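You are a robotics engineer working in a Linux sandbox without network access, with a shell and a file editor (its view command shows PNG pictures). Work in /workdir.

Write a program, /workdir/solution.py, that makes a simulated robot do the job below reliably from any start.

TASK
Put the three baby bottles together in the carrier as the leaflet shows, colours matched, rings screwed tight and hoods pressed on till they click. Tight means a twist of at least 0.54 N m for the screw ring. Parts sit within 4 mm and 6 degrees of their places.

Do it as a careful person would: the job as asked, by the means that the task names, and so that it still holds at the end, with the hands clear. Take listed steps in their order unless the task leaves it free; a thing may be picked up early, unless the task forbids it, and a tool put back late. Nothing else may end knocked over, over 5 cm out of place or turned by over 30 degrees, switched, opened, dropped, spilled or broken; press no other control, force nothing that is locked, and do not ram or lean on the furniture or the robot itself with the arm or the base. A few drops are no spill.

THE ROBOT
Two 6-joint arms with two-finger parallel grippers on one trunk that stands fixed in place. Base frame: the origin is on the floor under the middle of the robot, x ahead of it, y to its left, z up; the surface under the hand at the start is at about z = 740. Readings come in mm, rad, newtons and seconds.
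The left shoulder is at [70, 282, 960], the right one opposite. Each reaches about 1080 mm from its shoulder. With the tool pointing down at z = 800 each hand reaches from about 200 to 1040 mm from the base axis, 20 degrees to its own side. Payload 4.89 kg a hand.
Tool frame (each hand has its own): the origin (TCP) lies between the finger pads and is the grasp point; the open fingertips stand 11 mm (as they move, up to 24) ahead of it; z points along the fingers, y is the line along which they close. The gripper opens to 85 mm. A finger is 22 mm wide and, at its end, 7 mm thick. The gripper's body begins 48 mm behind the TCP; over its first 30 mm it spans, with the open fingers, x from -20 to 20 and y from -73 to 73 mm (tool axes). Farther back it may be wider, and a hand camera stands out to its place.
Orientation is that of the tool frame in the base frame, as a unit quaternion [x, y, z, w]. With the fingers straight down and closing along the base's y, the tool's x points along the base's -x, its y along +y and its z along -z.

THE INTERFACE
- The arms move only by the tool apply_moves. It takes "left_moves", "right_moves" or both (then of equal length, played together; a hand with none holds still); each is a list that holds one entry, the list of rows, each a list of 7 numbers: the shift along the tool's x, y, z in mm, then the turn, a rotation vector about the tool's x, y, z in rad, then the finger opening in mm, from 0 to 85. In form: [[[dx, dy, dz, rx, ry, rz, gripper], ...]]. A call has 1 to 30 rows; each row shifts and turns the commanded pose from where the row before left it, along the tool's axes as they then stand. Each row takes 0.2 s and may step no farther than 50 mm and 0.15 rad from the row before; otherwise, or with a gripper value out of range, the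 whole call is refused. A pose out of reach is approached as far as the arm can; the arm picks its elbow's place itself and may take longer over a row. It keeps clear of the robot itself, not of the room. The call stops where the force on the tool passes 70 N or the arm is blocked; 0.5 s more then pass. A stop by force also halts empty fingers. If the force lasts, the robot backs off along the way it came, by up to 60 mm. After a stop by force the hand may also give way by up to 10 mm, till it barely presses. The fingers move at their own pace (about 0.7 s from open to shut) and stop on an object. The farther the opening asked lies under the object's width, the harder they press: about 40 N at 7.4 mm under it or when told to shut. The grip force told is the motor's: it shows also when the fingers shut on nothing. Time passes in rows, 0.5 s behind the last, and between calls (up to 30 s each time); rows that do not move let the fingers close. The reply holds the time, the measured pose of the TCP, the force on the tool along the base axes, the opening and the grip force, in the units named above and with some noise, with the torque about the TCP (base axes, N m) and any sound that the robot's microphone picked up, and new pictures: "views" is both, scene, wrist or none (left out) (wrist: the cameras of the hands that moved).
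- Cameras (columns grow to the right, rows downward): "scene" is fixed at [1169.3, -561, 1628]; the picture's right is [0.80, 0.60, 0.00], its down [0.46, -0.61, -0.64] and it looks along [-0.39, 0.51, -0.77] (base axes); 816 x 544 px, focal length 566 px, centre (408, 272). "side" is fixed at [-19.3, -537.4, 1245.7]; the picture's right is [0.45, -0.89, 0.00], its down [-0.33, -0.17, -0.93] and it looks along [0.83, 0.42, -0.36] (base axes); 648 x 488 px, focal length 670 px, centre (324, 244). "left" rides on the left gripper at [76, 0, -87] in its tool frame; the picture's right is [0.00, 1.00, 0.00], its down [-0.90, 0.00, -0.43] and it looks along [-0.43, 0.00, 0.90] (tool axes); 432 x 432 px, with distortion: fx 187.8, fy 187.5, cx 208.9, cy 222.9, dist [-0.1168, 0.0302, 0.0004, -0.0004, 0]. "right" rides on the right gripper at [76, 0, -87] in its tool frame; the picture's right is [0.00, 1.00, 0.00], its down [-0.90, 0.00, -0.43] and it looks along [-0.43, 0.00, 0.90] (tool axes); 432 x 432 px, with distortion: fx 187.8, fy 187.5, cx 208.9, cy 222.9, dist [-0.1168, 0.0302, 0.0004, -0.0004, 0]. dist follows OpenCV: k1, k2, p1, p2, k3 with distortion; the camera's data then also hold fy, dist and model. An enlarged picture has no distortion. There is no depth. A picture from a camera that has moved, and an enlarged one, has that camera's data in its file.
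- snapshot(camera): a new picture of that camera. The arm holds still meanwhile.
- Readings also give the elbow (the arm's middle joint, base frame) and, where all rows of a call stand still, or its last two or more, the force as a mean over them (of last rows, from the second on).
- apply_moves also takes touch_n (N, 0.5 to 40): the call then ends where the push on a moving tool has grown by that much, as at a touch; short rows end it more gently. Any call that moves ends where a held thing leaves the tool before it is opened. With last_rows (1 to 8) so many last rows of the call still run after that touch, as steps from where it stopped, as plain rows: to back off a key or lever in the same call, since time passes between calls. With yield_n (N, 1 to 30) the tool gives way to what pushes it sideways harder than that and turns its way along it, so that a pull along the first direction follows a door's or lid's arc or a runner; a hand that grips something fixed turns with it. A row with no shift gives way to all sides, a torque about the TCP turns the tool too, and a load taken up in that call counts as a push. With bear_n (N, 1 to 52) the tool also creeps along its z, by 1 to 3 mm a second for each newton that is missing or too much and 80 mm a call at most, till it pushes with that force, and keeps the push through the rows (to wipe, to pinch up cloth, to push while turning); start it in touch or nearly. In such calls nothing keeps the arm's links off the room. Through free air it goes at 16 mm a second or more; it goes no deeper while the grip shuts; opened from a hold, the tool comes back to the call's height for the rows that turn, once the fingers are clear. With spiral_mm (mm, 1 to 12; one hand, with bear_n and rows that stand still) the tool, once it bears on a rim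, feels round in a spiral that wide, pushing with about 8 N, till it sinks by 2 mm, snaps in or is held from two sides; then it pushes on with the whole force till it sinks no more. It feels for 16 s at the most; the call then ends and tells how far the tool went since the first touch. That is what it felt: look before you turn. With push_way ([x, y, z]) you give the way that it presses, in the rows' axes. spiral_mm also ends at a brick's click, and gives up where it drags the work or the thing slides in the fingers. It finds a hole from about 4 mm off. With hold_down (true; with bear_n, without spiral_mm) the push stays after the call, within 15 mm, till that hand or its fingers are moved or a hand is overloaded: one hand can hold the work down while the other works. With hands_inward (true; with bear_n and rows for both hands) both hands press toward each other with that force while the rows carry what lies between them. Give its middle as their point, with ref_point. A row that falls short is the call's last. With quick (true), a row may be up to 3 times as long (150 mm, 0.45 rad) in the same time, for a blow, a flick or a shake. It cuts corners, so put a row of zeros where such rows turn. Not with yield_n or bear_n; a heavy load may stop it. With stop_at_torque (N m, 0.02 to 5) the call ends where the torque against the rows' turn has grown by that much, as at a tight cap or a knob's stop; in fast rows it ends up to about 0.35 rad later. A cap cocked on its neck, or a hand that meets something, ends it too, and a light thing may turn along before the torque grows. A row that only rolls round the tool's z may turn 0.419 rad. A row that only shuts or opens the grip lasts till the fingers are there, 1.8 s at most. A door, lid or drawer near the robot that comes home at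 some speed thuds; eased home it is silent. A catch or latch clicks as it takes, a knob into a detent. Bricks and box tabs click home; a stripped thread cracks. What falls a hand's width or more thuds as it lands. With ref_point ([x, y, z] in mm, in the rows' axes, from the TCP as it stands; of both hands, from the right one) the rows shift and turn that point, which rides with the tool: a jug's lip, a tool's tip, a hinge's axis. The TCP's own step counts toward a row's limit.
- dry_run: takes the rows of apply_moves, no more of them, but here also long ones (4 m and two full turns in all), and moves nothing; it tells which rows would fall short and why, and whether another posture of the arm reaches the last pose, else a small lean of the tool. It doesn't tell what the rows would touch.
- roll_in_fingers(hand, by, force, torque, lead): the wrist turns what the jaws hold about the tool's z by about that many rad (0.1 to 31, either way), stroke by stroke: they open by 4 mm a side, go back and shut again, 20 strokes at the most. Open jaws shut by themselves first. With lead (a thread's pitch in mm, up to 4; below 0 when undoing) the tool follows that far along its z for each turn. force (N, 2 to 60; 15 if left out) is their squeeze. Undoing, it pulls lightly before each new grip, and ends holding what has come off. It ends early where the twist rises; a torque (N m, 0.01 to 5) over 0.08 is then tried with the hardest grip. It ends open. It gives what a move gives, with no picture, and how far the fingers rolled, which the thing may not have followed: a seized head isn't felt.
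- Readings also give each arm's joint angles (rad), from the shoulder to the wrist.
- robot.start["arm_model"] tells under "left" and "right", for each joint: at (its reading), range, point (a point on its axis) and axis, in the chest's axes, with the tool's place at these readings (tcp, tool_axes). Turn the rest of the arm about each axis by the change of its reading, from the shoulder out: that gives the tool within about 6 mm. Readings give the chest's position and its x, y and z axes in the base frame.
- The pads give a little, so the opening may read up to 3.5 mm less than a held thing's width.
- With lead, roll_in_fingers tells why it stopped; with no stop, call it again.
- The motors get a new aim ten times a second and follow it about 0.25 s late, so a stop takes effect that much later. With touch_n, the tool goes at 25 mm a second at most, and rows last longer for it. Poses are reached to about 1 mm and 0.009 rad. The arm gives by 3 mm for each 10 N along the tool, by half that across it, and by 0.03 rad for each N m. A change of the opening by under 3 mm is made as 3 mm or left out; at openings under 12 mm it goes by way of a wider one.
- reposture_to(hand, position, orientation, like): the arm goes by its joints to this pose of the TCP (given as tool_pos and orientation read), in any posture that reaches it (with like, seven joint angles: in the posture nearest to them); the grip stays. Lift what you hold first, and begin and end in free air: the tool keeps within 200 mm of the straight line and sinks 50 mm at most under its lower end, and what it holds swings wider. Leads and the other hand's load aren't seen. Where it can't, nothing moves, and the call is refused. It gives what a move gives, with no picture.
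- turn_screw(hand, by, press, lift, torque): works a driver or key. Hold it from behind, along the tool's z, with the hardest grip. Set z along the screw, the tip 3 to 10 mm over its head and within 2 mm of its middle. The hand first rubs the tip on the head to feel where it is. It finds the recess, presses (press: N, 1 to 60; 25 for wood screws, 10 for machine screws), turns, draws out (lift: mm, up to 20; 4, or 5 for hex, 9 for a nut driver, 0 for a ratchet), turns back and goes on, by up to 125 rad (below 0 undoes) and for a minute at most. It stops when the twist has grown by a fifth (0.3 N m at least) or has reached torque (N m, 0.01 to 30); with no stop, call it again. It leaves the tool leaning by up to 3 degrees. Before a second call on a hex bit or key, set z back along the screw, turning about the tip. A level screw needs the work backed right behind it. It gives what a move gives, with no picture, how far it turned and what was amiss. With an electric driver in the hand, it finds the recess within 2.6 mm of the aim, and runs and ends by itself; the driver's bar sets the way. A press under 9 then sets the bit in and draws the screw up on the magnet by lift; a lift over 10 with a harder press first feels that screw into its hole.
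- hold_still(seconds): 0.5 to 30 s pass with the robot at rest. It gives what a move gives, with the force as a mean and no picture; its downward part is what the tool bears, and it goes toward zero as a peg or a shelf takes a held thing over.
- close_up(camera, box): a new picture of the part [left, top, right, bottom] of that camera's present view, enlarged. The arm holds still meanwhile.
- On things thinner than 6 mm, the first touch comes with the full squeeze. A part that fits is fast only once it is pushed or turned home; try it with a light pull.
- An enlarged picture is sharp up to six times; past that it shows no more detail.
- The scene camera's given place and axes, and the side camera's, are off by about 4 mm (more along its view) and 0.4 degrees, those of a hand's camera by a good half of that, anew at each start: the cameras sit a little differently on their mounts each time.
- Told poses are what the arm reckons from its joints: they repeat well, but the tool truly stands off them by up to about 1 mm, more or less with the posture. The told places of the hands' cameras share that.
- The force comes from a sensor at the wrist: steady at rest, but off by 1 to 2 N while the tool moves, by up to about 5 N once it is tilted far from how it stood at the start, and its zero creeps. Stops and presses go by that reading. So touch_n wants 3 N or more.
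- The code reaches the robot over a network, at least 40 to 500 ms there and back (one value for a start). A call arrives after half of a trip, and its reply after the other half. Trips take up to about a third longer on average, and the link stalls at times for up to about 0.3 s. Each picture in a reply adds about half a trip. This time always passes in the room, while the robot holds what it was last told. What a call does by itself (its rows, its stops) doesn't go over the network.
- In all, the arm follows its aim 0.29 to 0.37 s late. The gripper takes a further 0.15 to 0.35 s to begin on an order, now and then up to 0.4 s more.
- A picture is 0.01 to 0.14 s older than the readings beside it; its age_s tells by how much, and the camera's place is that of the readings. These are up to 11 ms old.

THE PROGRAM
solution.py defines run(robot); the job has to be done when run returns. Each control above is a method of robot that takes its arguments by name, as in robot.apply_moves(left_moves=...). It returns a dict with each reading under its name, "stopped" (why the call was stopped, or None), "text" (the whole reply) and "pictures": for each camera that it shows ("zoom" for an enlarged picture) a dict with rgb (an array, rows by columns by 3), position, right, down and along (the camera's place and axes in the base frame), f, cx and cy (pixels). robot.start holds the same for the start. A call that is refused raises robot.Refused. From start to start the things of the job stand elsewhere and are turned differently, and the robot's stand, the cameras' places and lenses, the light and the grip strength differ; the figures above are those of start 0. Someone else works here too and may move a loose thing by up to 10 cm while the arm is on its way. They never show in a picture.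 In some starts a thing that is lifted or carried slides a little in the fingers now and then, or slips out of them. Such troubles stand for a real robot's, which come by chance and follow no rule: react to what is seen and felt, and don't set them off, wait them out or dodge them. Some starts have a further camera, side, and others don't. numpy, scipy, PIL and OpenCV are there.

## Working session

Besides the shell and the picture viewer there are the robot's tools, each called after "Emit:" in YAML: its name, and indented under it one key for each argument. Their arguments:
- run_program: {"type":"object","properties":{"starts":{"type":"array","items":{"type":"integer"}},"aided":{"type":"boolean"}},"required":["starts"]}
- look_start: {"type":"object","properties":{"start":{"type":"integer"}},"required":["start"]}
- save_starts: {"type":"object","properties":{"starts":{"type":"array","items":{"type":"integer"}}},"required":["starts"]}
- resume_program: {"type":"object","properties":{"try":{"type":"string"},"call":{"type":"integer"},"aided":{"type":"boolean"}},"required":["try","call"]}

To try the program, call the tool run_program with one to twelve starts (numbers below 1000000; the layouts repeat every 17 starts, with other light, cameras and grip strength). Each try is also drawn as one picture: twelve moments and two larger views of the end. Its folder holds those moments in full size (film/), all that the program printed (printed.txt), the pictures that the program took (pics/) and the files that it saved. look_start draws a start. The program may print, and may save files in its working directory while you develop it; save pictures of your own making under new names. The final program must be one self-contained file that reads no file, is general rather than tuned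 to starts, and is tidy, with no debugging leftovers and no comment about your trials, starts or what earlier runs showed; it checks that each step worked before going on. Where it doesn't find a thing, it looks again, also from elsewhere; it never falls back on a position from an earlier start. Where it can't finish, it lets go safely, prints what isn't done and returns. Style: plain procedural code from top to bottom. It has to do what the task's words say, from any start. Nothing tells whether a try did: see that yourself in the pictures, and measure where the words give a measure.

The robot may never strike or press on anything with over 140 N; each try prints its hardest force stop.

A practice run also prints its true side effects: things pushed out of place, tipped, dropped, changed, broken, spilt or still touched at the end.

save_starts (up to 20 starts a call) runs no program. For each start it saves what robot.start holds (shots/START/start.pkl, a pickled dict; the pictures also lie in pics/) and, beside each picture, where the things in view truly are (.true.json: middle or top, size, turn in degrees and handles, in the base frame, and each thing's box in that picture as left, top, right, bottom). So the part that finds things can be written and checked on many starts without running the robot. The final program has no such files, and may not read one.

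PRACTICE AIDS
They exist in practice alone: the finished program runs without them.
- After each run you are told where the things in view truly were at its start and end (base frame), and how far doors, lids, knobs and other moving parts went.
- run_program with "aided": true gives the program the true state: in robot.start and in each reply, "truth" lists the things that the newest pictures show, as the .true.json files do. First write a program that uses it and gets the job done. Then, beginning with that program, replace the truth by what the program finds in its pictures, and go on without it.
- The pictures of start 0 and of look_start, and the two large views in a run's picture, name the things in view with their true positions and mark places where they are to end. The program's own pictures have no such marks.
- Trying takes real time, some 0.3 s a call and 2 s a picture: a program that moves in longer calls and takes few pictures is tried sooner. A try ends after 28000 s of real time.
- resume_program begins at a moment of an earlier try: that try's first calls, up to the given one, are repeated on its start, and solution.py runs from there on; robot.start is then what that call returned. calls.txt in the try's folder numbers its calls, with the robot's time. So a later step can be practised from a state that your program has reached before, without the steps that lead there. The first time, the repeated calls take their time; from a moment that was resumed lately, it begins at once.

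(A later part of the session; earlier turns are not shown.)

```bash
cd /workdir && cat src/e_job.py
```

```text
# ---------------------------------------------------------------- taking and setting down

def close_on(hand, thing, grip, heading, tilt, hover=55.0):
    """Come down round a thing, checking its place on the way, and shut the fingers on it."""
    name = f"{thing['colour']} {thing['kind']}"
    position, axes = grip_pose(grip, thing["pose"], heading, tilt)
    state["opening"][hand], planned = grip["open"], thing["pose"].copy()
    move_over(hand, position + UP * hover, axes)
    if not thing["seat"]:
        take_stock(hand)
    pose, support = look_at(hand, thing, thing["pose"])
    if support < 0.55:
        forget(hand, thing)
        raise Trouble(f"the {name} is not where it was")
    thing["pose"] = pose
    position = grip_pose(grip, pose, heading, tilt)[0]
    beside, above = gaps_to_things(hand_points(grip["open"]) @ axes.T + position, thing)
    if np.linalg.norm(pose[:2] - planned[:2]) > 12 or np.maximum(beside, above).min() < 0.5:
        raise Trouble(f"things have moved round the {name}")
    travel(hand, (position + UP * (hover - 10), axes))
    touched = feel_down(hand, tool_pose(hand)[0][2] - position[2])
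    pose, support = look_at(hand, thing, pose, (8, 8, 0, 0, 0, 0) if tilt < 56 else (1, 1, 0, 0, 0, 0))
    if (touched and tool_pose(hand)[0][2] > position[2] + 2) or support < 0.5 or np.linalg.norm(pose[:2] - thing["pose"][:2]) > 4:
        rise(hand, hover)
        raise Trouble(f"the fingers did not get round the {name}")
    if not grip["width"][0] < set_fingers(hand, grip["shut"]) < grip["width"][1]:
        set_fingers(hand, grip["open"])
        rise(hand, hover)
        raise Trouble(f"the fingers did not shut on the {name}")


def forget(hand, thing):
    """Make sure that a thing which was not at its place is looked for."""
    if thing["seat"]:
        find_carrier(hand)
    else:
        thing["last_seen"], thing["pose"] = thing["pose"], None


def pick_up(hand, thing, heading, tilt):
    grip = GRIPS[thing["kind"]]
    close_on(hand, thing, grip, heading, tilt)
    pose, support = look_at(hand, thing, thing["pose"], (5, 5, 0, 0, 0, 0))
    if support < 0.45:
        set_fingers(hand, grip["open"])
        rise(hand, 55)
        raise Trouble(f"the {thing['colour']} {thing['kind']} is not between the fingers")
    thing["tilt"] = tilt
    note_in_hand(hand, thing, pose)


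def check_load(hand):
    """See that the hand still holds its part, and how, for it may have slid or slipped out."""
    thing, expected = state["held"][hand], held_pose(hand)
    view = close_view(hand, middle_of(thing["kind"], expected))
    pose, support = fit_pose(view, thing, expected, (0.3, 0.3, 0, 0, 0, 0), (3, 1.5))
    if support < 0.7 or np.linalg.norm(pose - expected) > 0.7:
        pose, support = fit_pose(view, thing, expected, (6, 6, 6, 0.1, 0.1, 0))
    if support > 0.45 and reading(hand, "finger_gap") > GRIPS[thing["kind"]]["width"][0] - 2:
        note_in_hand(hand, thing, pose)
        return
    state["held"][hand], thing["last_seen"] = None, expected
    set_fingers(hand, GRIPS[thing["kind"]]["open"])
    raise Trouble(f"the {thing['colour']} {thing['kind']} slipped out of the fingers")


def setting_pose(hand, foot, heading):
    """The tool's pose at which the part in the hand stands upright with its foot at this place."""
    thing = state["held"][hand]
    axes = orientation(heading, thing["tilt"])
    axes = turn_matrix(turn_onto(axes @ thing["in_hand"][1], UP)) @ axes
    return foot[:3] - axes @ thing["in_hand"][0], axes


def let_go(hand, clear):
    """Open the fingers and draw the hand up.  Returns the part and the pose at which it was left."""
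    thing, pose = state["held"][hand], held_pose(hand)
    set_fingers(hand, GRIPS[thing["kind"]]["open"])
    state["held"][hand] = None
    rise(hand, clear)
    return thing, upright(*pose[:3])


def free_spot(hand, near, keep_clear=()):
    """The nearest bare place on the table with room all round, away from the carrier and its front."""
    room = cv2.distanceTransform(state["bare"].astype(np.uint8), cv2.DIST_L2, 5) * CELL
    points = np.dstack([GRID, np.full(room.shape, TABLE_Z)])
    room = np.minimum(room, gaps_to_things(points)[0].min(axis=0) - 15)
    for pose in (things("carrier")[0]["pose"], *keep_clear):
        if pose is not None:
            for forward in (0, 80, 150):
                front = np.append(placed(np.array([0.0, -forward, 0.0]), pose), pose[3:])
                room = np.minimum(room, side_distance(points, "carrier", front) - 10)
    reach = np.linalg.norm(GRID - arm_base(hand)[:2], axis=-1)
    cost = np.linalg.norm(GRID - near[:2], axis=-1) + 20 * np.maximum(0, 48 - room)
    cost += 20 * np.maximum(0, reach - 840) + 20 * np.maximum(0, GRID[..., 1] - 350)
    return upright(*GRID.reshape(-1, 2)[cost.argmin()], TABLE_Z)


def put_down(hand, spot):
    """Stand the part in the hand on the table."""
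    thing = state["held"][hand]
    heading = best_heading(hand, GRIPS[thing["kind"]], spot, thing["tilt"], thing)[1]
    move_over(hand, *setting_pose(hand, spot[:3] + UP * 25, heading))
    check_load(hand)
    travel(hand, setting_pose(hand, spot[:3] + UP * 15, heading))
    feel_down(hand, 17, step=2.5)
    thing["pose"] = upright(*let_go(hand, 55)[1][:2], TABLE_Z)


def bring_into_hand(hand, thing, goal):
    """Find a loose thing and pick it up with a grip that also fits at the goal."""
    if state["held"][hand] is thing:
        check_load(hand)
        return
    if not look_around(hand, lambda: thing["pose"] is not None, thing.get("last_seen")):
        raise Trouble(f"the {thing['colour']} {thing['kind']} cannot be found")
    cost, heading, tilt = plan_grip(hand, thing, goal)
    if cost >= 1000:
        raise Trouble(f"there is no room to take the {thing['colour']} {thing['kind']}")
    pick_up(hand, thing, heading, tilt)


def persist(step, *arguments, attempts=6):
    """Do a step, trying again as long as it runs into trouble and attempts are left."""
    for left in reversed(range(attempts)):
        try:
            return step(*arguments)
        except Trouble as trouble:
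            if not left:
                raise
            print(f"Trying again: {trouble}.")


def set_aside(thing, keep_clear=()):
    hand = "right" if thing["kind"] in ("ring", "hood") else "left"
    near = next(p for p in (thing["pose"], thing.get("last_seen"), tool_pose(hand)[0]) if p is not None)
    spot = free_spot(hand, near, keep_clear)
    bring_into_hand(hand, thing, spot)
    put_down(hand, spot)
    park(hand)


# ---------------------------------------------------------------- the carrier

def well_place(pose, along):
    return placed(np.array([along, 0.0, SEATED["bottle"]]), pose)


def out_of_reach(pose):
    """By how much the farthest well lies beyond where both hands can work at it."""
    return max(np.linalg.norm((well_place(pose, along) - arm_base(hand))[:2]) - limit
               for hand, limit in WELL_REACH.items() for along in (-WELL_PITCH, WELL_PITCH))


def plan_carrier():
    """The best pose within reach to slide the carrier to, and the loose parts that are in its way."""
    start = things("carrier")[0]["pose"]
    parts = [thing for thing in state["things"] if is_loose(thing) and thing["pose"] is not None and thing["kind"] != "vent"]
    spots = np.array([thing["pose"][:3] for thing in parts])
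    radii = np.array([BULK[thing["kind"]][0][0] for thing in parts])
    floor = state["bare"] | (side_distance(GRID, "carrier", start) < 25)
    for spot in spots:
        floor |= side_distance(GRID, "part", spot) < 50
    room = cv2.distanceTransform(floor.astype(np.uint8), cv2.DIST_L2, 5) * CELL
    options = []
    for dx in range(-180, 41, 10):
        for dy in range(-100, 101, 10):
            for turn in range(-24, 25, 4):
                goal = start + upright(dx, dy, 0, turn)
                if out_of_reach(goal) > 0 or abs(np.degrees(goal[5]) + 90) > 22:
                    continue
                way = np.linspace(start, goal, 6)[1:]
                rim = np.array([placed(MESHES["carrier"][1], pose)[:, :2] for pose in way])
                if sample(room, ((rim - GRID[0, 0]) / CELL)[..., ::-1]).min() < 10:
                    continue
                gaps = np.array([side_distance(spots, "carrier", pose) - radii for pose in way])
                blocking = (gaps.min(axis=0) < 7) | (gaps[-1] < 18)
                cost = 0.3 * np.hypot(dx, dy) + 0.4 * abs(turn) + 0.3 * abs(np.degrees(goal[5]) + 90)
                cost += np.sum(np.where(blocking, 60, np.maximum(0, 40 - gaps[-1])))
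                options.append((cost, goal, [thing for thing, hit in zip(parts, blocking) if hit]))
    if not options:
        raise Trouble("there is no room for the carrier within reach")
    return min(options, key=lambda option: option[0])[1:]


def wall_grip(pose, height):
    """The tool's pose across the front wall of the carrier's middle well."""
    return placed(np.array([0.0, -34.5, height]), pose), orientation(np.degrees(pose[5]) + 180)


def draw_carrier_near():
    """Slide the empty carrier to where both hands reach all of its wells."""
    carrier = things("carrier")[0]
    find_carrier("right")
    if out_of_reach(carrier["pose"]) < 6:
        return
    goal, in_the_way = plan_carrier()
    for thing in in_the_way:
        if thing["kind"] in ("bottle", "teat"):
            park("right")
        persist(set_aside, thing, np.linspace(carrier["pose"], goal, 3))
    state["opening"]["right"] = 32
    move_over("right", *wall_grip(carrier["pose"], 110))
    take_stock("right")
    refit_carrier("right")
    goal, in_the_way = plan_carrier()
    if in_the_way:
        raise Trouble("something is in the carrier's way")
    travel("right", wall_grip(carrier["pose"], 72))
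    touched = feel_down("right", 34)
    refit_carrier_near = fit_pose(wide_view("right"), carrier, carrier["pose"], (3, 3, 0, 0, 0, 0.02), (6, 3, 2))
    gripped = not touched and refit_carrier_near[1] > 0.45 and 11 < set_fingers("right", 3) < 20
    if gripped:
        rise("right", 3)
        travel("right", wall_grip(goal, 41), pace=0.35)
        feel_down("right", 3.5, step=1.5)
        note_carrier(goal)
    set_fingers("right", 32)
    rise("right", 70)
    find_carrier("right")
    if out_of_reach(carrier["pose"]) > 8:
        raise Trouble("the carrier is not yet within reach")


# ---------------------------------------------------------------- the bottles

def seat_of(kind, colour):
    """Where the foot of this part of the bottle belongs."""
    if kind == "bottle":
        return upright(*well_place(things("carrier")[0]["pose"], state["wells"][colour]))
    return upright(*things("bottle", colour)[0]["pose"][:2], TABLE_Z + SEATED[kind])


def part_for(hand, kind, colour):
    """The part for this bottle: the one of its colour, or else the handiest of three like ones."""
    if (kind, colour) not in state["chosen"]:
        group = things(kind, colour) or [t for t in things(kind) if is_loose(t)]
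        look_around(hand, lambda: any(t["pose"] is not None for t in group))
        state["chosen"][kind, colour] = min(
            group, key=lambda t: np.inf if t["pose"] is None else plan_grip(hand, t, seat_of(kind, colour))[0])
    return state["chosen"][kind, colour]


def press_down(hand, force, rows):
    """Options for a call in which the hand bears straight down with a force."""
    return dict(bear_n=force, push_way=(tool_pose(hand)[1].T @ -UP).tolist())


def fit_part(hand, kind, colour):
    """Bring a part to its seat on the bottle of this colour, push it home and check that it sits there."""
    thing = part_for(hand, kind, colour)
    bring_into_hand(hand, thing, seat_of(kind, colour))
    seat = seat_of(kind, colour)
    heading = best_heading(hand, GRIPS[kind], seat, thing["tilt"], thing)[1]
    beside, above = gaps_to_things(seat[:3])
    hover = 12 - above[beside < 1].min()
    move_over(hand, *setting_pose(hand, seat[:3] + UP * hover, heading))
    check_load(hand)
    if kind == "bottle":
        refit_carrier(hand)
    else:
        refit_bottle(hand, colour)
    seat = seat_of(kind, colour)
    for _ in range(2):
        travel(hand, setting_pose(hand, seat[:3] + UP * (hover - 4), heading))
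    slack = {"bottle": 3, "vent": 9, "teat": 12, "ring": 11, "hood": 5}[kind]
    if not feel_down(hand, hover - 4 - slack - 3):
        feel_down(hand, slack + 4.5, step=1.5)
    if held_pose(hand)[2] > seat[2] + slack:
        rise(hand, seat[2] + hover - held_pose(hand)[2])
        raise Trouble(f"the {kind} did not go down onto its seat")
    if kind == "ring":
        twist(hand, seat[:3], np.radians(70), 0.12, **press_down(hand, 8, 0))
    if kind == "hood":
        state["heard"] = ""
        play(hand, [tool_pose(hand)] * 8, **press_down(hand, 35, 0))
    left_at = let_go(hand, max(hover, 55))[1]
    expected = upright(*seat[:2], max(left_at[2], seat[2]) if kind == "ring" else seat[2])
    pose, support = look_at(hand, thing, expected, (5, 5, 0, 0, 0, 0))
    thing["pose"] = pose
    if support < 0.5 or np.linalg.norm(pose[:2] - seat[:2]) > 4:
        thing["pose"] = left_at
        raise Trouble(f"the {kind} of the {colour} bottle does not sit in its place")
    thing["seat"] = colour


def ring_torque(zero):
    """The twist on the right hand about the upright, at rest."""
    play("right", [tool_pose("right")] * 3)
    return reading("right", "ft_torque")[2] - zero


def screw_tight(ring, heading):
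    """Turn the ring stroke by stroke about a heading of the right hand, until it is tight."""
    grip, half = GRIPS["ring"], 48.0
    close_on("right", ring, grip, heading + half, 0)
    start = ring["pose"][2]
    for _ in range(9):
        zero = reading("right", "ft_torque")[2]
        turned_from = tool_pose("right")[1]
        twist("right", ring["pose"][:3], np.radians(2 * half - 12), 0.05, stop_at_torque=0.2)
        torque = ring_torque(zero)
        for _ in range(8):
            if not 0.08 < torque < TIGHT:
                break
            twist("right", ring["pose"][:3], min(0.045, (TIGHT + 0.08 - torque) / 7), 0.03)
            torque = ring_torque(zero)
        turned = np.linalg.norm(Rotation.from_matrix(turned_from.T @ tool_pose("right")[1]).as_rotvec())
        ring["pose"][2] = max(ring["pose"][2] - THREAD_PITCH * turned / (2 * np.pi), TABLE_Z + SEATED["ring"])
        set_fingers("right", 58)
        if torque >= TIGHT:
            break
        travel("right", grip_pose(grip, ring["pose"], heading + half, 0))
        set_fingers("right", grip["shut"] - 3)
    set_fingers("right", grip["open"])
    rise("right", 70)
    return torque


def tighten(colour):
    """Hold the bottle with the left hand and screw its ring tight with the right one."""
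    bottle, ring = things("bottle", colour)[0], things("ring", colour)[0]
    across = np.degrees(things("carrier")[0]["pose"][5]) + 90
    cost, heading = best_heading("left", GRIPS["body"], bottle["pose"], 58, bottle, across, 18)
    if cost >= 1000:
        raise Trouble(f"there is no room to hold the {colour} bottle")
    close_on("left", bottle, GRIPS["body"], heading, 58, hover=115.0)
    try:
        ring["pose"][:2] = bottle["pose"][:2]
        above = grip_pose(GRIPS["ring"], ring["pose"], heading + 48, 0)
        move_over("right", above[0] + UP * 100 + unit(heading - 90) * 100, above[1])
        torque = screw_tight(ring, heading)
    finally:
        park("right")
        set_fingers("left", GRIPS["body"]["open"])
        rise("left", 115)
    if torque < TIGHT:
        raise Trouble(f"the {colour} ring does not come tight")


def run(robot):
    parts = [(kind, colour) for kind in ("bottle", "ring", "hood") for colour in COLOURS]
    parts += [("teat", "latex"), ("vent", "green")] * 3 + [("carrier", "white")]
    state.update(robot=robot, reply=dict(robot.start), heard="", gains={}, wide={}, wells={}, chosen={},
                 mount={hand: np.zeros(6) for hand in PARKED}, opening=dict.fromkeys(PARKED, 85.0),
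                 held=dict.fromkeys(PARKED), bare=np.zeros(GRID.shape[:2], bool),
                 things=[dict(kind=kind, colour=colour, pose=None, seat=None) for kind, colour in parts])
    for hand, kinds in (("left", ("bottle", "teat", "vent")), ("right", ("ring", "hood"))):
        persist(calibrate, hand, attempts=2)
        look_around(hand, lambda: all(t["pose"] is not None for kind in kinds for t in things(kind)))
        park(hand)
    state["things"] += [dict(vent, kind="rack") for vent in things("vent")]
    persist(draw_carrier_near, attempts=4)
    park("right")
    order = sorted(COLOURS, key=lambda colour: state["wells"][colour])
    undone = {}
    for hand, kind in (("left", "bottle"), ("left", "vent"), ("left", "teat"), ("right", "ring"), ("left", "tight"),
                       ("right", "hood")):
        for colour in order[::-1] if hand == "left" else order:
            if colour not in undone:
                try:
                    persist(tighten, colour, attempts=3) if kind == "tight" else persist(fit_part, hand, kind, colour, attempts=4)
                except Trouble as trouble:
                    undone[colour] = kind
                    print("GAVE UP", kind, colour, trouble)
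                    if state["held"][hand]:
                        put_down(hand, free_spot(hand, tool_pose(hand)[0]))
        park(hand)
```

```bash
cd /workdir && cat dev/hooks.py dev/mock.py dev/build.sh dev/stat.py dev/truth.py; ls runs; ls runs/016_start2 | head -30
```

```text
# ======== development hooks
import pickle as _pk, sys as _sys, time as _time, traceback as _tb
_log=open('log.txt','w'); _meta=[]; _G=globals(); _run=run; _truth={}
np.set_printoptions(precision=1,suppress=True,linewidth=220)
def _n(): return getattr(state['robot'],'_n',0)
def _say(*a): print(f"[{_n()} {state['reply']['clock']:.0f}]",*a,file=_log,flush=True)
def _nm(a): return f"{a['colour']}-{a['kind']}" if isinstance(a,dict) and 'kind' in a else ('' if isinstance(a,(dict,tuple,list)) or callable(a) else str(np.round(a,1) if isinstance(a,(float,np.ndarray)) else a))
def _trace(name):
    f=_G[name]
    def g(*a,**k):
        _say('>',name,*map(_nm,a))
        try: return f(*a,**k)
        except Trouble as e:
            if not hasattr(e,'said'): _say('!!! TROUBLE',e); e.said=1
            raise
    _G[name]=g
for _x in 'calibrate find_carrier draw_carrier_near set_aside fit_part tighten close_on put_down press_hood stand_up finish_check'.split():
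    if _x in _G: _trace(_x)
_call=call
def call(name,**a):
    r=_call(name,**a)
    if name=='apply_moves':
        h='left' if 'left_moves' in a else 'right'; o={k:v for k,v in a.items() if 'moves' not in k and k!='push_way'}
        ex=[l for l in r['text'].split('\n') if l and not l.startswith(('left_','right_','clock','chest','left joints','right joints'))]
        _say('  ',h[0],len(a[h+'_moves'][0]),o or '',np.array(r[h+'_tool_pos']),'F',np.array(r[h+'_force']),'Tz',r[h+'_ft_torque'][2],'gap',r[h+'_finger_gap'],r[h+'_grasp_force'],' | '.join(ex)[:230])
    elif 'truth' in r: _truth['now']=r['truth']
    return r
_mv=make_view
def make_view(hand,picture,tool,gap):
    v=_mv(hand,picture,tool,gap); v['n']=_n()
    _meta.append(dict(n=_n(),hand=hand,tool=tool,gap=gap,mount=state['mount'][hand],gains=state['gains'][hand],cam={k:x for k,x in picture.items() if k!='rgb'},fits=[],truth=_truth.get('now')))
    return v
_fp=fit_pose
def fit_pose(view,thing,guess,doubt,*a):
    p,s=_fp(view,thing,guess,doubt,*a); who=_sys._getframe(1).f_code.co_name
    if who not in('detect','<lambda>','<listcomp>','<genexpr>'):
        if who=='look_at': who=_sys._getframe(2).f_code.co_name
        T=[t for t in _truth.get('now') or [] if thing['kind'] in t['name'].replace('vented','').replace('bottle ','')]
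        err=''
        if T:
            mid=placed(UP*BULK[thing['kind']][-1][1]/2,p); t=min(T,key=lambda t:np.linalg.norm(t['centre']-mid)); err=f"err {mid-t['centre']} tilt {t['tilt']}"
        _say('    fit',who,_nm(thing),f'sup {s:.2f}',p[:3],'d',(p-guess)*[1,1,1,57,57,57],err)
        [m for m in _meta if m['n']==view['n']][-1]['fits'].append((thing['kind'],thing['colour'],guess,doubt,p,s))
    return p,s
def run(robot):
    t=_time.process_time()
    try: _run(robot)
    except BaseException as e:
        _say('CRASH',_tb.format_exc()); print('CRASH',repr(e)[:200])
    _say('END cpu',_time.process_time()-t,{h:m*[1,1,1,57,57,57] for h,m in state['mount'].items()}); _pk.dump(_meta,open('meta.pkl','wb'))
"""Kinematic stand-in for the simulator: flat pictures, no physics."""
import sys,os,pickle,numpy as np,cv2,time
sys.path.insert(0,'/workdir/dev')
from truth import truth
from scipy.spatial.transform import Rotation as Rot
M={}; exec(open('/workdir/dev/clean.py').read(),M)
RGB=dict(pink=(200,90,130),yellow=(210,170,30),blue=(50,100,190),latex=(200,150,85),green=(90,170,85),white=(190,190,190))
WID=dict(bottle=35.4,vent=34.5,teat=23,ring=48.8,hood=43)
class Refused(Exception): pass
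class Robot:
    Refused=Refused
    def __init__(s,n,hook=None):
        st=pickle.load(open(f'/workdir/shots/{n}/start.pkl','rb')); s.start=st; s._n=0; s.t=0; s.hook=hook; s.rng=np.random.default_rng(n)
        s.P={h:(np.array(st[h+'_tool_pos'],float),Rot.from_quat(st[h+'_orientation']).as_matrix()) for h in('left','right')}
        s.gap=dict(left=85,right=85); s.ask=dict(s.gap); s.hold=dict(left=None,right=None); s.T=[]; s.tq=0; s.bumps=set()
        for k,L in truth(n).items():
            k=k.replace('tube','vent')
            for i,t in enumerate(L):
                col={'vent':'green','teat':'latex','carrier':'white'}.get(k) or M['COLOURS'][i]
                s.T.append(dict(kind=k,colour=col,p=np.array([*t['centre'][:2],t['foot_top_z'][0]],float),R=Rot.from_euler('z',t['yaw'] if k=='carrier' else 0,degrees=True).as_matrix(),turn=0))
        s.rack=[t['p'].copy() for t in s.T if t['kind']=='vent']; s.car=[t for t in s.T if t['kind']=='carrier'][0]
        s.mount={h:s.rng.normal(size=6)*np.repeat([2,.003],3) for h in s.P}
    def pose(s,t): return np.append(t['p'],Rot.from_matrix(t['R']).as_rotvec())
    def floor(s,t):
        near=lambda k,d:[o for o in s.T if o['kind']==k and o is not t and np.linalg.norm(o['p'][:2]-t['p'][:2])<d]
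        if t['kind']=='carrier': return 740
        if t['R'][2,2]<.9:
            return 740+(M['BULK'][t['kind']][-1][1] if t['R'][2,2]<-.9 else M['BULK'][t['kind']][0][0])
        if t['kind']!='bottle' and near('bottle',3): return {'ring':841-min(4,t['turn']*3/6.28),'hood':850+(t['turn']==0)}.get(t['kind'],740+M['SEATED'][t['kind']])
        if t['kind']=='vent' and any(np.linalg.norm(r[:2]-t['p'][:2])<2 for r in s.rack): return 751
        q=s.car['R'].T@(t['p']-s.car['p'])
        if abs(q[0])<135 and abs(q[1])<42: return 746 if t['kind']=='bottle' and min(np.hypot(q[0]-a,q[1]) for a in(-90,0,90))<2.5 else 774
        return 740
    def reply(s,stopped=None,text=''):
        r=dict(stopped=stopped,text=text,clock=s.t,pictures={})
        for h,(p,R) in s.P.items():
            r.update({h+'_tool_pos':p.round(1).tolist(),h+'_orientation':Rot.from_matrix(R).as_quat().round(3).tolist(),h+'_force':[0,0,0],h+'_ft_torque':[0,0,round(s.tq,2)*(h=='right')],h+'_finger_gap':s.gap[h],h+'_grasp_force':0})
        return r
    def fingers(s,h,g):
        p,R=s.P[h]; s.ask[h]=g; t=s.hold[h]
        if t and g>s.gap[h]+.5:
            if not t.get('body'):
                t=t['t']; z=t['R'][:,2]
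                if z[2]>.9: t['R']=M['turn_matrix'](M['turn_onto'](z,M['UP']))@t['R']
                t['p'][2]=s.floor(t)
            s.hold[h]=None; s.tq=0
        elif t: return
        elif g<s.gap[h]:
            tip=p+R[:,2]*17; c=[]
            for t in s.T:
                q=t['R'].T@(tip-t['p'])
                if t['kind']=='carrier':
                    if np.hypot(q[0],q[1]+34.5)<6 and q[2]<34: c.append((0,t,14.8))
                elif np.hypot(*q[:2])<14 and {'vent':60}.get(t['kind'],0)<q[2]<M['BULK'][t['kind']][-1][1]+1:
                    c.append(({'ring':49,'hood':50}.get(t['kind'],30)*-1,t,51.2 if t['kind']=='bottle' and q[2]<75 else WID[t['kind']]))
            if c:
                _,t,w=min(c,key=lambda a:a[0])
                if w>=g:
                    if t['kind']!='carrier': t['p']=t['p']-R[:,1]*((t['p']+t['R'][:,2]*(t['R'][:,2]@(tip-t['p']))-p)@R[:,1])
                    s.hold[h]=dict(t=t,p=R.T@(t['p']-p),R=R.T@t['R'],body=w==51.2 and t['R'][2,2]>.9); s.gap[h]=w; return
        s.gap[h]=g
    def apply_moves(s,left_moves=None,right_moves=None,**o):
        s._n+=1; s.t+=.7; h='left' if left_moves else 'right'; rows=np.array((left_moves or right_moves)[0]); text=''
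        assert 1<=len(rows)<=30 and np.isfinite(rows).all()
        assert np.linalg.norm(rows[:,:3],axis=1).max()<=50 and np.linalg.norm(rows[:,3:6],axis=1).max()<=.15,rows
        for r in rows:
            s.t+=.2; s.fingers(h,r[6]); p,R=s.P[h]; p1,R1=p+R@r[:3],R@Rot.from_rotvec(r[3:6]).as_matrix(); k=s.hold[h]; stop=None
            if M['reach_to_spare'](h,p1,R1)<0: s.bumps.add(('reach',h,s._n))
            if k and not k['body']:
                t=k['t']; t['p'],t['R']=p1+R1@k['p'],R1@k['R']
                if t['kind']=='ring' and 830<t['p'][2]<843:
                    t['turn']+=max(0,r[5]); s.tq=max(0,min(t['turn']-8.2,s.tq/6+r[5]))*6
                    if s.tq>o.get('stop_at_torque',9): stop='torque'
                if t['kind']=='hood' and o.get('bear_n',0)>25: text='heard: snap'; t['turn']=1
                d=s.floor(t)-t['p'][2]
                if (d>0 and abs(t['R'][2,2])>.95) or 'bear_n' in o:
                    if d>8 and 'touch_n' not in o: s.bumps.add(('ram',h,s._n))
                    p1=p1+[0,0,d]; t['p'][2]+=d
                    if 'touch_n' in o: stop='touch'
            s.P[h]=p1,R1
            pts=M['hand_points'](s.gap[h])@R1.T+p1
            for t in s.T:
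                if t['R'][2,2]>.9 and all(not k or k['t'] is not t for k in s.hold.values()) and not(t['kind'] in('carrier','vent') or t['kind']=='teat' and s.gap[h]<30):
                    d=M['side_distance'](pts,t['kind'],t['p'])
                    if any(((d<a-2.5)&(pts[:,2]<t['p'][2]+b-2)).any() for a,b in M['BULK'][t['kind']]): s.bumps.add((t['kind'],h,s._n))
            if s.hook: stop=s.hook(s,h) or stop
            if stop: return s.reply(stop,text)
        return s.reply(None,text)
    def picture(s,h,box=None):
        s._n+=1; s.t+=.4; p,R=s.P[h]; A=R@np.array([[0,1,0],[-.902,0,-.431],[-.431,0,.902]]).T; A/=np.linalg.norm(A,axis=0)
        c=dict(position=p+R@[76,0,-87],right=A[:,0],down=A[:,1],along=A[:,2],f=187.8,cx=208.9,cy=222.9,dist=[-.1168,.0302,0,0,0])
        if box:
            assert box[2]>box[0] and box[3]>box[1],box
            u=cv2.undistortPoints(((np.reshape(box,(2,1,2))-[208.9,222.9])/187.8),np.eye(3),np.array(c.pop('dist')))[:,0]
            c['f']=432/np.ptp(u,axis=0).max(); c['cx'],c['cy']=216-c['f']*u.mean(0)
        v=M['remounted'](dict(told=(c['position'],A),tool=(p,R),focal=np.array([c['f']]*2),centre=np.array([c['cx'],c['cy']]),dist=np.array(c.get('dist',np.zeros(5))),hidden=np.zeros((432,432),np.uint8)),s.mount[h])
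        im=np.zeros((432,432,3),np.uint8); im[:]=(88,120,101)
        def hull(P,col):
            if ((P-v['position'])@v['axes'][:,2]).min()<10: return
            m=np.zeros((432,432),np.uint8); M['fill_hull'](m,M['project'](v,P)); im[m>0]=col
        disc=lambda r,z:np.array([r*M['unit'](a)+[0,0,z] for a in range(0,360,15)])
        for r in s.rack: hull(np.vstack([disc(33,-11),disc(33,66)])+r,RGB['white'])
        for t in sorted(s.T,key=lambda t:(t['kind']!='carrier',t['p'][2]+M['PROFILES'][t['kind']][0][0]>800 and t['p'][2]+M['PROFILES'][t['kind']][0][0],-np.linalg.norm(t['p']-v['position']))):
            q=s.pose(t)
            if (t['p']-v['position'])@v['axes'][:,2]<20: continue
            m=M['outline'](v,t['kind'],q)[2]; im[cv2.erode(m,np.ones((2,2),np.uint8))>0 if 0 else m>0]=RGB[t['colour']]
            if t['kind']=='ring' and t['R'][2,2]>.9 and t['p'][2]<800: hull(M['placed'](disc(14,20),q),(20,20,20))
            if t['kind']=='carrier' and (t['R'].T@(v['position']-t['p']))[1]<-42:
                for a,col in zip((-90,0,90),M['COLOURS']): hull(M['placed'](np.array([(a+i,-42,j) for i in(-20,20) for j in(8,26)]),q),RGB[col])
        for b in M['hand_boxes'](s.gap[h])[[0,1,2,4,5,6]]: hull(b@R.T+p,(30,30,30))
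        c['rgb']=cv2.GaussianBlur(im,(0,0),.7); return c
    def snapshot(s,camera): return dict(pictures={camera:s.picture(camera)},text='',stopped=None,clock=s.t)
    def close_up(s,camera,box): return dict(pictures={'zoom':s.picture(camera,box)},text='',stopped=None,clock=s.t)
def trial(n,hook=None,tag=''):
    os.makedirs(f'/tmp/mock{n}{tag}',exist_ok=True); os.chdir(f'/tmp/mock{n}{tag}')
    r=Robot(n,hook); M['state'].update(robot=r,reply=r.start); c0=s0=r.car['p'].copy(); G={}; exec(compile(open('/workdir/dev/hooked.py').read(),'/workdir/dev/hooked.py','exec'),G); t=time.time(); G['run'](r)
    ok=sum(t['kind']!='carrier' and abs(t['p'][2]-740-M['SEATED'][t['kind']])<.6 for t in r.T)
    print(n,tag,'seated',ok,'t',round(r.t),'calls',r._n,'real',round(time.time()-t),'carrier',(r.car['p']-c0).round()[:2],'bumps',sorted(r.bumps,key=lambda b:b[2])[:5],flush=True)
if __name__=='__main__':
    for n in sys.argv[1:]: trial(int(n))
cd /workdir; cat src/[a-z]_*.py > dev/clean.py; cat dev/clean.py dev/hooks.py > dev/hooked.py
import re,sys,glob,numpy as np
from collections import defaultdict
S=defaultdict(list)
np.set_printoptions(precision=2,suppress=True,linewidth=200)
for f in sys.argv[1:]:
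    for l in open(f):
        m=re.search(r'fit (\w+) \w+-(\w+) sup ([\d.]+) .* d \[(.*?)\] (?:err \[(.*?)\])?',l)
        if m: S[m[2],m[1]].append([float(m[3]),np.linalg.norm(np.array(m[4].split(),float)[:3])]+([*map(float,m[5].split())] if m[5] else [0,0,0]))
for k,v in sorted(S.items()):
    v=np.array(v); g=v[v[:,0]>.5]
    if k[1]!='take_stock' and len(g): print(f'{k[0]:8}{k[1]:20}',len(v),'sup',np.percentile(v[:,0],[0,5,50]),'d',np.percentile(g[:,1],[50,100]),'err',np.median(g[:,2:],0),np.percentile(np.hypot(g[:,2],g[:,3]),[90,100]))
import json, numpy as np
def truth(s):
    T={}
    for c in ['scene','side','left','right']:
        for t in json.load(open(f'/workdir/shots/{s}/pics/000_{c}.true.json'))['things']:
            T[(t['name'],tuple(t['centre']))]=t
    out={}
    for (n,c),t in T.items(): out.setdefault(n.split()[-1],[]).append(t)
    return out
002_start2
003_start0
004_start0
005_start0
006_start0
007_start0
008_start8
009_start8
010_start0
011_start0
012_start0
012_start10
012_start12
012_start2
012_start4
012_start7
013_start1
013_start14
013_start5
013_start8
014_start1
014_start14
015_start0
016_start1
016_start2
016_start3
016_start5
calls.txt
film
film.png
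log.txt
meta.pkl
pics
printed.txt
solution.py
```

```bash
cd /workdir && grep -n -i -E "twist|torque|tighten|Tz" runs/016_start1/log.txt | head -80; sed -n 1,3p runs/016_start1/calls.txt
```

```text
2:[2 3]    l 12  [770.1 220.5 944.8] F [0.  0.2 0.2] Tz -0.01 gap 85.1 0.1 
10:[11 8]    l 15  [770.1 220.4 945. ] F [-0.5  0.3 -0.3] Tz -0.01 gap 85.1 0.2 
18:[20 16]    l 28  [770.3 220.3 945. ] F [ 0.   0.5 -0.2] Tz 0.0 gap 85.1 0.0 
26:[29 21]    l 15  [ 659.1  320.  1000.6] F [ 0.3 -0.1 -0.7] Tz -0.01 gap 85.1 0.1 
28:[30 24]    r 12  [ 790.2 -340.4  945.2] F [-0.3  0.3  0.1] Tz 0.0 gap 85.1 0.1 
41:[44 30]    r 15  [ 790.2 -340.   945. ] F [-0.3  0.  -0.5] Tz 0.0 gap 85.1 0.2 
53:[57 39]    r 28  [ 790.3 -340.1  945. ] F [-0.4  0.4  0.1] Tz 0.0 gap 85.1 0.1 
66:[71 45]    r 15  [ 670.3 -400.2  999.5] F [-0.2  0.6 -0.2] Tz -0.01 gap 85.1 0.1 
69:[72 48]    r 14  [680.3 -70.8 965.6] F [-0.2 -0.6 -0.6] Tz 0.0 gap 85.1 0.1 
73:[76 54]    r 17  [796.9 -64.4 850.3] F [-0.3  0.1 -0.2] Tz 0.0 gap 31.5 0.1 
75:[79 56]    r 4  [797.3 -63.4 811.9] F [-0.1  0.   0. ] Tz 0.0 gap 31.5 0.1 
76:[80 59]    r 7 {'touch_n': 5.0} [797.  -63.4 778.2] F [-0.3  0.   0.2] Tz 0.0 gap 31.5 0.1 
78:[82 61]    r 3  [796.8 -63.3 778.2] F [-2.1  0.4  1.9] Tz -0.13 gap 14.8 41.5 
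79:[83 62]    r 3  [796.6 -63.4 779.7] F [-0.5  0.1 -3.3] Tz 0.0 gap 14.8 41.8 
80:[84 64]    r 9  [776.  -81.2 782. ] F [ 0.8  0.4 -4.2] Tz 0.0 gap 14.8 41.8 
81:[85 66]    r 3 {'touch_n': 5.0} [776.1 -81.2 778.3] F [-0.7  0.1 -3.1] Tz -0.04 gap 14.8 41.5 
82:[86 68]    r 3  [776.4 -81.1 778.7] F [0.1 0.3 0. ] Tz 0.0 gap 32.5 0.2 
83:[87 69]    r 5  [776.  -81.3 848.2] F [-0.5  0.1 -0.4] Tz -0.01 gap 32.5 0.0 
85:[88 74]    r 19  [679.8 -70.  964.7] F [-0.2  0.1 -0.5] Tz -0.03 gap 32.5 0.1 
88:[91 78]    r 14  [ 669.5 -400.2 1000. ] F [ 0.   0.2 -0.2] Tz 0.0 gap 32.5 0.1 
91:[92 81]    l 9  [826.9 326.6 902.4] F [0.4 1.2 0. ] Tz -0.11 gap 58.3 0.1 
93:[95 83]    l 3  [828.2 326.3 893.5] F [0.5 1.1 0.3] Tz -0.11 gap 58.3 0.1 
94:[96 85]    l 9 {'touch_n': 5.0} [828.4 326.5 848.7] F [0.4 1.  0.5] Tz -0.09 gap 58.3 0.1 
96:[98 88]    l 3  [828.4 326.5 848.8] F [0.6 1.1 0.6] Tz -0.09 gap 35.9 39.5 
98:[100 94]    l 30  [ 801.3 -164.2  958.3] F [0.5 1.3 0.1] Tz -0.08 gap 35.9 40.2 
99:[101 97]    l 8  [ 801.7 -171.8  893.8] F [-0.4  0.8 -0.2] Tz -0.06 gap 35.9 39.3 
102:[104 98]    l 3  [ 802.1 -169.9  890.9] F [0.2 0.6 0.3] Tz -0.06 gap 35.9 39.8 
103:[105 100]    l 3  [ 801.5 -171.   890.3] F [0.9 0.8 0.5] Tz -0.1 gap 35.9 39.8 
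104:[106 102]    l 6 {'touch_n': 5.0} [ 801.5 -170.8  860.2] F [ 0.8  0.6 -0.3] Tz -0.08 gap 35.9 39.6 
105:[107 103]    l 5 {'touch_n': 5.0} [ 801.5 -170.6  854.6] F [0.5 1.4 3.5] Tz -0.09 gap 35.9 39.6 
106:[108 105]    l 3  [ 801.4 -170.8  853.1] F [0.4 1.  0.8] Tz -0.07 gap 58.0 0.0 
107:[109 107]    l 4  [ 801.7 -170.9  907.9] F [ 0.7  0.8 -0.3] Tz -0.11 gap 58.0 0.0 
111:[111 111]    l 13  [838.5 134.5 903.4] F [-0.4 -0.2  0.6] Tz -0.01 gap 57.6 0.0 
113:[114 113]    l 3  [840.2 133.1 892.5] F [0.4 0.9 0.2] Tz -0.03 gap 57.6 0.1 
114:[115 115]    l 9 {'touch_n': 5.0} [841.1 133.  847.9] F [0.2 0.1 0.6] Tz -0.02 gap 57.6 0.1 
116:[117 117]    l 3  [841.1 133.2 848. ] F [0.5 0.3 1.2] Tz -0.03 gap 35.5 40.2 
118:[119 122]    l 17  [808.5 -83.1 894. ] F [ 0.   0.7 -0.6] Tz -0.06 gap 35.5 40.6 
121:[122 123]    l 3  [809.6 -83.1 889.6] F [ 0.5  0.1 -0.4] Tz -0.03 gap 35.5 39.7 
122:[123 124]    l 3  [808.8 -83.7 890.3] F [ 0.6  0.2 -0.3] Tz -0.03 gap 35.5 40.0 
123:[124 126]    l 6 {'touch_n': 5.0} [807.9 -83.5 860.6] F [0.3 0.9 0.5] Tz -0.05 gap 35.5 39.8 
124:[125 128]    l 5 {'touch_n': 5.0} [807.9 -83.5 853.8] F [0.3 0.9 2.6] Tz -0.01 gap 35.5 40.1 
125:[126 130]    l 3  [807.7 -83.6 853.1] F [0.9 0.7 0.6] Tz -0.03 gap 58.3 0.1 
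126:[127 132]    l 4  [808.  -83.6 907.8] F [0.6 0.5 0.5] Tz -0.08 gap 58.3 0.1 
130:[129 136]    l 13  [816.5 219.3 902.2] F [ 0.6  0.1 -0.4] Tz -0.03 gap 58.3 0.1 
132:[132 137]    l 3  [817.7 218.8 892.6] F [ 0.6 -0.1  0.2] Tz -0.02 gap 58.3 0.1 
133:[133 140]    l 9 {'touch_n': 5.0} [817.6 219.  847.6] F [0.3 0.1 0.9] Tz -0.03 gap 58.3 0.0 
135:[135 142]    l 3  [817.6 219.1 847.6] F [0.7 0.7 1.3] Tz -0.05 gap 34.8 35.4 
137:[137 146]    l 17  [812.7   7.2 893.5] F [ 0.3  1.1 -0.1] Tz -0.06 gap 34.8 35.7 
140:[140 148]    l 3  [812.9   7.4 889.5] F [ 0.8  0.4 -0.1] Tz -0.04 gap 34.8 35.6 
141:[141 149]    l 3  [812.9   7.4 889.6] F [ 0.6  0.6 -0.2] Tz -0.04 gap 34.8 36.1 
142:[142 151]    l 6 {'touch_n': 5.0} [812.5   7.7 860. ] F [0.3 0.6 0.8] Tz -0.04 gap 34.8 35.1 
143:[143 153]    l 5 {'touch_n': 5.0} [812.4   7.7 853.7] F [0.1 0.7 2.4] Tz -0.04 gap 34.8 35.6 
144:[144 154]    l 3  [812.5   7.6 852.8] F [0.3 0.5 0.7] Tz -0.06 gap 58.0 0.0 
145:[145 156]    l 4  [812.6   7.8 907.7] F [0.6 0.8 0. ] Tz -0.09 gap 58.0 0.1 
147:[147 160]    l 14  [658.9 319.6 999.4] F [ 0.1 -0.9  0.1] Tz -0.04 gap 58.0 0.1 
150:[148 164]    l 13  [966.3 304.7 902.8] F [-0.3  0.2  0.2] Tz -0.07 gap 46.0 0.0 
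152:[151 166]    l 3  [965.1 304.8 892. ] F [0.7 1.4 1. ] Tz -0.12 gap 46.0 0.0 
153:[152 169]    l 10 {'touch_n': 5.0} [965.6 304.1 847.4] F [0.6 0.4 1.2] Tz -0.08 gap 46.0 0.0 
155:[154 171]    l 3  [965.6 304.1 847.4] F [0.4 0.3 1. ] Tz -0.07 gap 34.4 41.3 
157:[156 178]    l 30  [ 803.9 -163.3  952.3] F [0.7 1.6 0.3] Tz -0.14 gap 34.4 41.3 
158:[157 179]    l 3  [ 801.3 -171.2  952.7] F [0.1 1.5 0.2] Tz -0.1 gap 34.4 40.8 
161:[160 181]    l 3  [ 801.4 -170.4  950.5] F [0.  0.7 1.2] Tz -0.06 gap 34.4 40.5 
162:[161 182]    l 3  [ 801.5 -170.4  950.5] F [0.  1.1 0.9] Tz -0.07 gap 34.4 40.8 
163:[162 186]    l 15 {'touch_n': 5.0} [ 802.  -170.5  878.4] F [0.3 0.7 0.2] Tz -0.07 gap 34.4 41.5 
164:[163 189]    l 9 {'touch_n': 5.0} [ 801.9 -170.4  868.9] F [0.8 0.8 2.2] Tz -0.07 gap 34.4 41.3 stopped in row 9 (left hand): the force on the tool changed by as much as was asked; the commanded pose now lies on the row's line, as far along as the tool got
165:[164 191]    l 3  [ 801.9 -170.4  868.9] F [0.8 0.8 0.9] Tz -0.08 gap 46.0 0.2 
166:[165 192]    l 5  [ 801.7 -170.6  955.8] F [0.5 1.1 1. ] Tz -0.11 gap 46.0 0.0 
170:[167 198]    l 18  [994.5 248.5 903.5] F [-0.3  0.3  1.2] Tz -0.06 gap 46.0 0.0 
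172:[170 200]    l 3  [994.9 247.5 892.3] F [0.4 0.5 1.3] Tz -0.09 gap 46.0 0.0 
173:[171 202]    l 10 {'touch_n': 5.0} [995.1 247.3 847.2] F [0.7 1.2 1.4] Tz -0.13 gap 46.0 0.0 
175:[173 205]    l 3  [995.1 247.3 847.5] F [0.5 1.2 1.6] Tz -0.12 gap 34.8 40.7 
177:[175 212]    l 28  [804.1 -79.8 954.1] F [0.8 1.3 0.5] Tz -0.16 gap 34.8 40.5 
180:[178 213]    l 3  [804.1 -80.6 950. ] F [0.2 1.4 1.2] Tz -0.12 gap 34.8 40.9 
181:[179 214]    l 3  [805.  -80.9 951. ] F [0.4 1.5 0.6] Tz -0.15 gap 34.8 41.0 
182:[180 218]    l 15 {'touch_n': 5.0} [804.9 -80.9 880. ] F [0.9 1.1 1.7] Tz -0.11 gap 34.8 40.7 
183:[181 221]    l 9 {'touch_n': 5.0} [805.2 -80.6 869.7] F [0.  0.5 2.4] Tz -0.1 gap 34.8 40.6 stopped in row 9 (left hand): the force on the tool changed by as much as was asked; the commanded pose now lies on the row's line, as far along as the tool got
184:[182 223]    l 3  [805.3 -80.6 869.7] F [0.5 0.8 1.7] Tz -0.12 gap 46.4 0.1 
185:[183 224]    l 5  [804.9 -80.4 957. ] F [0.4 0.9 0. ] Tz -0.15 gap 46.4 0.0 
189:[185 229]    l 14  [1021.7  189.7  900.5] F [0.  0.1 1.2] Tz -0.07 gap 46.4 0.0 
191:[188 230]    l 3  [1022.1  191.   891.1] F [0.  1.6 1.6] Tz -0.15 gap 46.4 0.1 
1 3.1 s apply_moves
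2 3.2 s snapshot
3 3.4 s close_up
```

```bash
cd /workdir && awk '/> tighten/{c++} c==1' runs/016_start1/log.txt | cut -c1-200 | sed 's/the commanded pose.*//' | head -75
```

```text
[323 444] > tighten blue
[323 444] > close_on left blue-bottle  2.7 58
[324 449]    l 20  [ 798.4 -174.9  920.1] F [0.8 2.4 0.1] Tz -0.4 gap 68.0 0.2 
[325 449]     fit close_on blue-bottle sup 0.94 [ 806.3 -174.7  746. ] d [ 1.2 -0.4  0.   0.   0.   0. ] err [ 0.3 -0.7  0. ] tilt 0
[326 450]    l 3  [ 799.6 -174.7  908.8] F [1.4 1.8 0.4] Tz -0.32 gap 68.0 0.1 
[327 455]    l 21 {'touch_n': 5.0} [ 799.6 -174.5  805.3] F [1.3 2.  0.6] Tz -0.35 gap 68.0 0.1 
[328 455]     fit close_on blue-bottle sup 0.94 [ 808.4 -174.5  746. ] d [2.1 0.2 0.  0.  0.  0. ] err [ 2.4 -0.5  0. ] tilt 0
[329 457]    l 3  [ 799.5 -174.6  805.3] F [1.5 1.6 0.9] Tz -0.33 gap 50.7 39.4 
[330 460]    r 12  [ 810.3 -273.7  965.4] F [-0.1 -0.4  0.4] Tz 0.0 gap 61.9 0.0 
[330 460] > close_on right blue-ring  50.7 0
[331 462]    r 6  [ 806.  -174.4  921.2] F [ 0.  -0.4  0.2] Tz 0.0 gap 61.9 0.1 
[332 462]     fit close_on blue-ring sup 0.95 [ 806.5 -174.6  840.2] d [0.1 0.1 0.  0.  0.  0. ] err [ 0.5 -0.6 -0.3] tilt 0
[333 464]    r 3  [ 807.3 -174.7  911.2] F [-0.4 -0.1  0.5] Tz 0.01 gap 61.9 0.0 
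[334 466]    r 10 {'touch_n': 5.0} [ 807.1 -174.7  864.2] F [-0.1  0.1  0.2] Tz 0.02 gap 61.9 0.0 
[335 466]     fit close_on blue-ring sup 0.92 [ 806.3 -174.9  840.2] d [-0.2 -0.3  0.   0.   0.   0. ] err [ 0.3 -0.9 -0.3] tilt 0
[336 469]    r 3  [ 806.2 -174.4  864.6] F [-0.3  0.8  0.3] Tz 0.03 gap 48.8 41.0 
[337 477]    r 30 {'stop_at_torque': 0.2} [ 806.2 -174.4  864. ] F [-0.5 -0.3  0.3] Tz 0.05 gap 48.8 41.3 
[338 478]    r 2  [ 806.2 -174.4  864. ] F [-0.4  0.1  0.2] Tz 0.06 gap 48.8 41.3 
[339 480]    r 3  [ 807.3 -174.7  864.9] F [0.  0.  0.1] Tz 0.01 gap 57.6 0.0 
[340 485]    r 19  [ 806.7 -174.9  864.7] F [ 0.3 -0.2  0.1] Tz 0.01 gap 57.6 0.1 
[341 487]    r 3  [ 806.5 -174.7  864.9] F [-0.9  0.8  0.7] Tz 0.01 gap 48.8 41.5 
[342 494]    r 30 {'stop_at_torque': 0.2} [ 806.  -174.3  863.9] F [0.4 2.6 0.4] Tz 0.06 gap 48.8 41.6 
[343 495]    r 2  [ 805.9 -174.5  864.1] F [0.5 3.8 0.6] Tz 0.0 gap 48.8 41.8 
[344 496]    r 3  [ 806.  -175.   865.1] F [-0.4  0.3  0. ] Tz 0.01 gap 58.7 0.1 
[345 501]    r 19  [ 805.8 -174.8  863.8] F [0.1 0.  0.1] Tz 0.01 gap 58.7 0.1 
[346 503]    r 3  [ 805.8 -174.8  864. ] F [ 0.  -0.1  0.6] Tz 0.02 gap 48.1 42.1 
[347 510]    r 30 {'stop_at_torque': 0.2} [ 805.6 -174.5  863.2] F [-0.5  2.2  0. ] Tz 0.02 gap 48.1 42.1 
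[348 511]    r 2  [ 805.4 -174.7  863.3] F [-0.5  2.9  0.1] Tz 0.01 gap 48.1 41.8 
[349 512]    r 3  [ 805.9 -175.   864.1] F [0.  0.3 0.5] Tz 0.0 gap 58.0 0.0 
[350 517]    r 19  [ 806.4 -175.3  863.7] F [-0.3  0.1  0.2] Tz 0.01 gap 58.0 0.0 
[351 519]    r 3  [ 806.1 -175.   864. ] F [-1.   1.5  1. ] Tz 0.01 gap 47.7 40.4 
[352 525]    r 30 {'stop_at_torque': 0.2} [ 806.1 -174.3  862.7] F [-1.7  1.8  0.8] Tz 0.06 gap 47.7 40.0 
[353 526]    r 2  [ 806.2 -174.3  862.7] F [-1.5  2.7  0.3] Tz -0.01 gap 47.7 39.7 
[354 528]    r 3  [ 806.6 -175.   863. ] F [-0.4  0.3 -0.3] Tz 0.02 gap 58.3 0.1 
[355 533]    r 19  [ 806.3 -175.1  863.3] F [-0.1  0.   0.2] Tz 0.0 gap 58.3 0.1 
[356 535]    r 3  [ 806.2 -174.9  863.5] F [-1.1  1.2  1.4] Tz -0.01 gap 48.5 40.5 
[357 541]    r 30 {'stop_at_torque': 0.2} [ 805.9 -174.4  862.5] F [-0.9  0.5  0.1] Tz 0.05 gap 48.5 41.0 
[358 542]    r 2  [ 805.9 -174.4  862.5] F [-0.2  0.7  0.3] Tz 0.05 gap 48.5 40.8 
[359 544]    r 3  [ 806.  -174.3  863.7] F [-0.3  0.   0.2] Tz 0.0 gap 58.3 0.0 
[360 549]    r 19  [ 805.9 -174.5  862. ] F [0.2 0.4 0.1] Tz 0.0 gap 58.3 0.1 
[361 551]    r 3  [ 805.9 -174.5  862.2] F [0.  0.6 0.4] Tz 0.01 gap 48.8 41.7 
[362 554]    r 30 {'stop_at_torque': 0.2} [ 806.1 -174.3  861.8] F [0.1 0.  0. ] Tz -0.23 gap 48.8 42.0 stopped in row 14 (right hand): the torque grew by the amount asked; 
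[363 555]    r 2  [ 806.1 -174.3  861.8] F [-0.2  0.5  0. ] Tz -0.26 gap 48.8 41.4 
[364 557]    r 3  [ 806.1 -174.3  861.8] F [ 0.4 -0.3  0.1] Tz 0.01 gap 57.6 0.1 
[365 560]    r 9  [ 806.1 -174.9  862.3] F [-0.1  0.3  0.5] Tz 0.0 gap 57.6 0.0 
[366 561]    r 3  [ 806.2 -174.9  862.4] F [0.  0.5 0.8] Tz 0.01 gap 48.5 41.5 
[367 562]    r 30 {'stop_at_torque': 0.2} [ 806.1 -174.9  862.4] F [-0.3  0.8 -0.1] Tz -0.31 gap 48.5 42.0 stopped in row 3 (right hand): the torque grew by the amount asked; 
[368 563]    r 2  [ 806.1 -174.9  862.4] F [-0.6  0.8 -0.2] Tz -0.32 gap 48.5 41.9 
[369 565]    r 3  [ 806.1 -174.9  862.4] F [-0.2  0.3  0. ] Tz 0.0 gap 58.3 0.2 
[370 566]    r 3  [ 806.1 -174.9  862.4] F [0.1 0.2 0.2] Tz 0.0 gap 58.3 0.0 
[371 568]    r 3  [ 806.2 -174.9  862.5] F [0.  0.4 0.9] Tz 0.01 gap 48.1 40.9 
[372 569]    r 30 {'stop_at_torque': 0.2} [ 806.1 -174.9  862.5] F [-0.3  1.1  0.4] Tz -0.37 gap 48.1 40.7 stopped in row 3 (right hand): the torque grew by the amount asked; 
[373 570]    r 2  [ 806.1 -174.9  862.5] F [-0.1  1.   0.3] Tz -0.36 gap 48.1 41.1 
[374 572]    r 3  [ 806.1 -174.9  862.5] F [-0.2  0.2  0.1] Tz 0.02 gap 58.0 0.1 
[375 573]    r 3  [ 806.1 -174.9  862.5] F [-0.3  0.5  0.1] Tz 0.01 gap 58.0 0.1 
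[376 575]    r 3  [ 806.1 -174.9  862.6] F [0.1 0.2 0.4] Tz 0.01 gap 48.1 40.6 
[377 576]    r 30 {'stop_at_torque': 0.2} [ 806.1 -174.9  862.6] F [-0.5  1.5  0.8] Tz -0.43 gap 48.1 40.7 stopped in row 3 (right hand): the torque grew by the amount asked; 
[378 577]    r 2  [ 806.1 -174.9  862.6] F [-0.4  1.3  0.4] Tz -0.42 gap 48.1 40.8 
[379 579]    r 3  [ 806.1 -174.9  862.7] F [-0.2  0.2  0.4] Tz 0.0 gap 58.0 0.0 
[380 580]    r 3  [ 806.1 -175.   862.6] F [-0.3  0.2  0.4] Tz 0.0 gap 58.0 0.0 
[381 582]    r 3  [ 806.1 -174.9  862.8] F [-0.4  0.4  0.8] Tz 0.01 gap 47.7 40.3 
[382 584]    r 3  [ 806.1 -175.   862.8] F [-0.3  0.2  0.5] Tz 0.01 gap 62.3 0.0 
[383 586]    r 5  [ 806.9 -174.2  932.7] F [-0.4  0.1 -0.2] Tz 0.01 gap 62.3 0.1 
[384 589]    r 12  [ 669.2 -399.4 1000. ] F [-0.1  0.7 -0.1] Tz 0.01 gap 62.3 0.0 
[385 590]    l 3  [ 799.7 -174.6  805.3] F [0.5 1.5 0.4] Tz -0.33 gap 68.4 0.0 
[386 592]    l 6  [ 799.5 -174.8  920.6] F [0.8 2.1 0. ] Tz -0.37 gap 68.4 0.1 
[386 592] !!! TROUBLE the blue ring does not come tight
```

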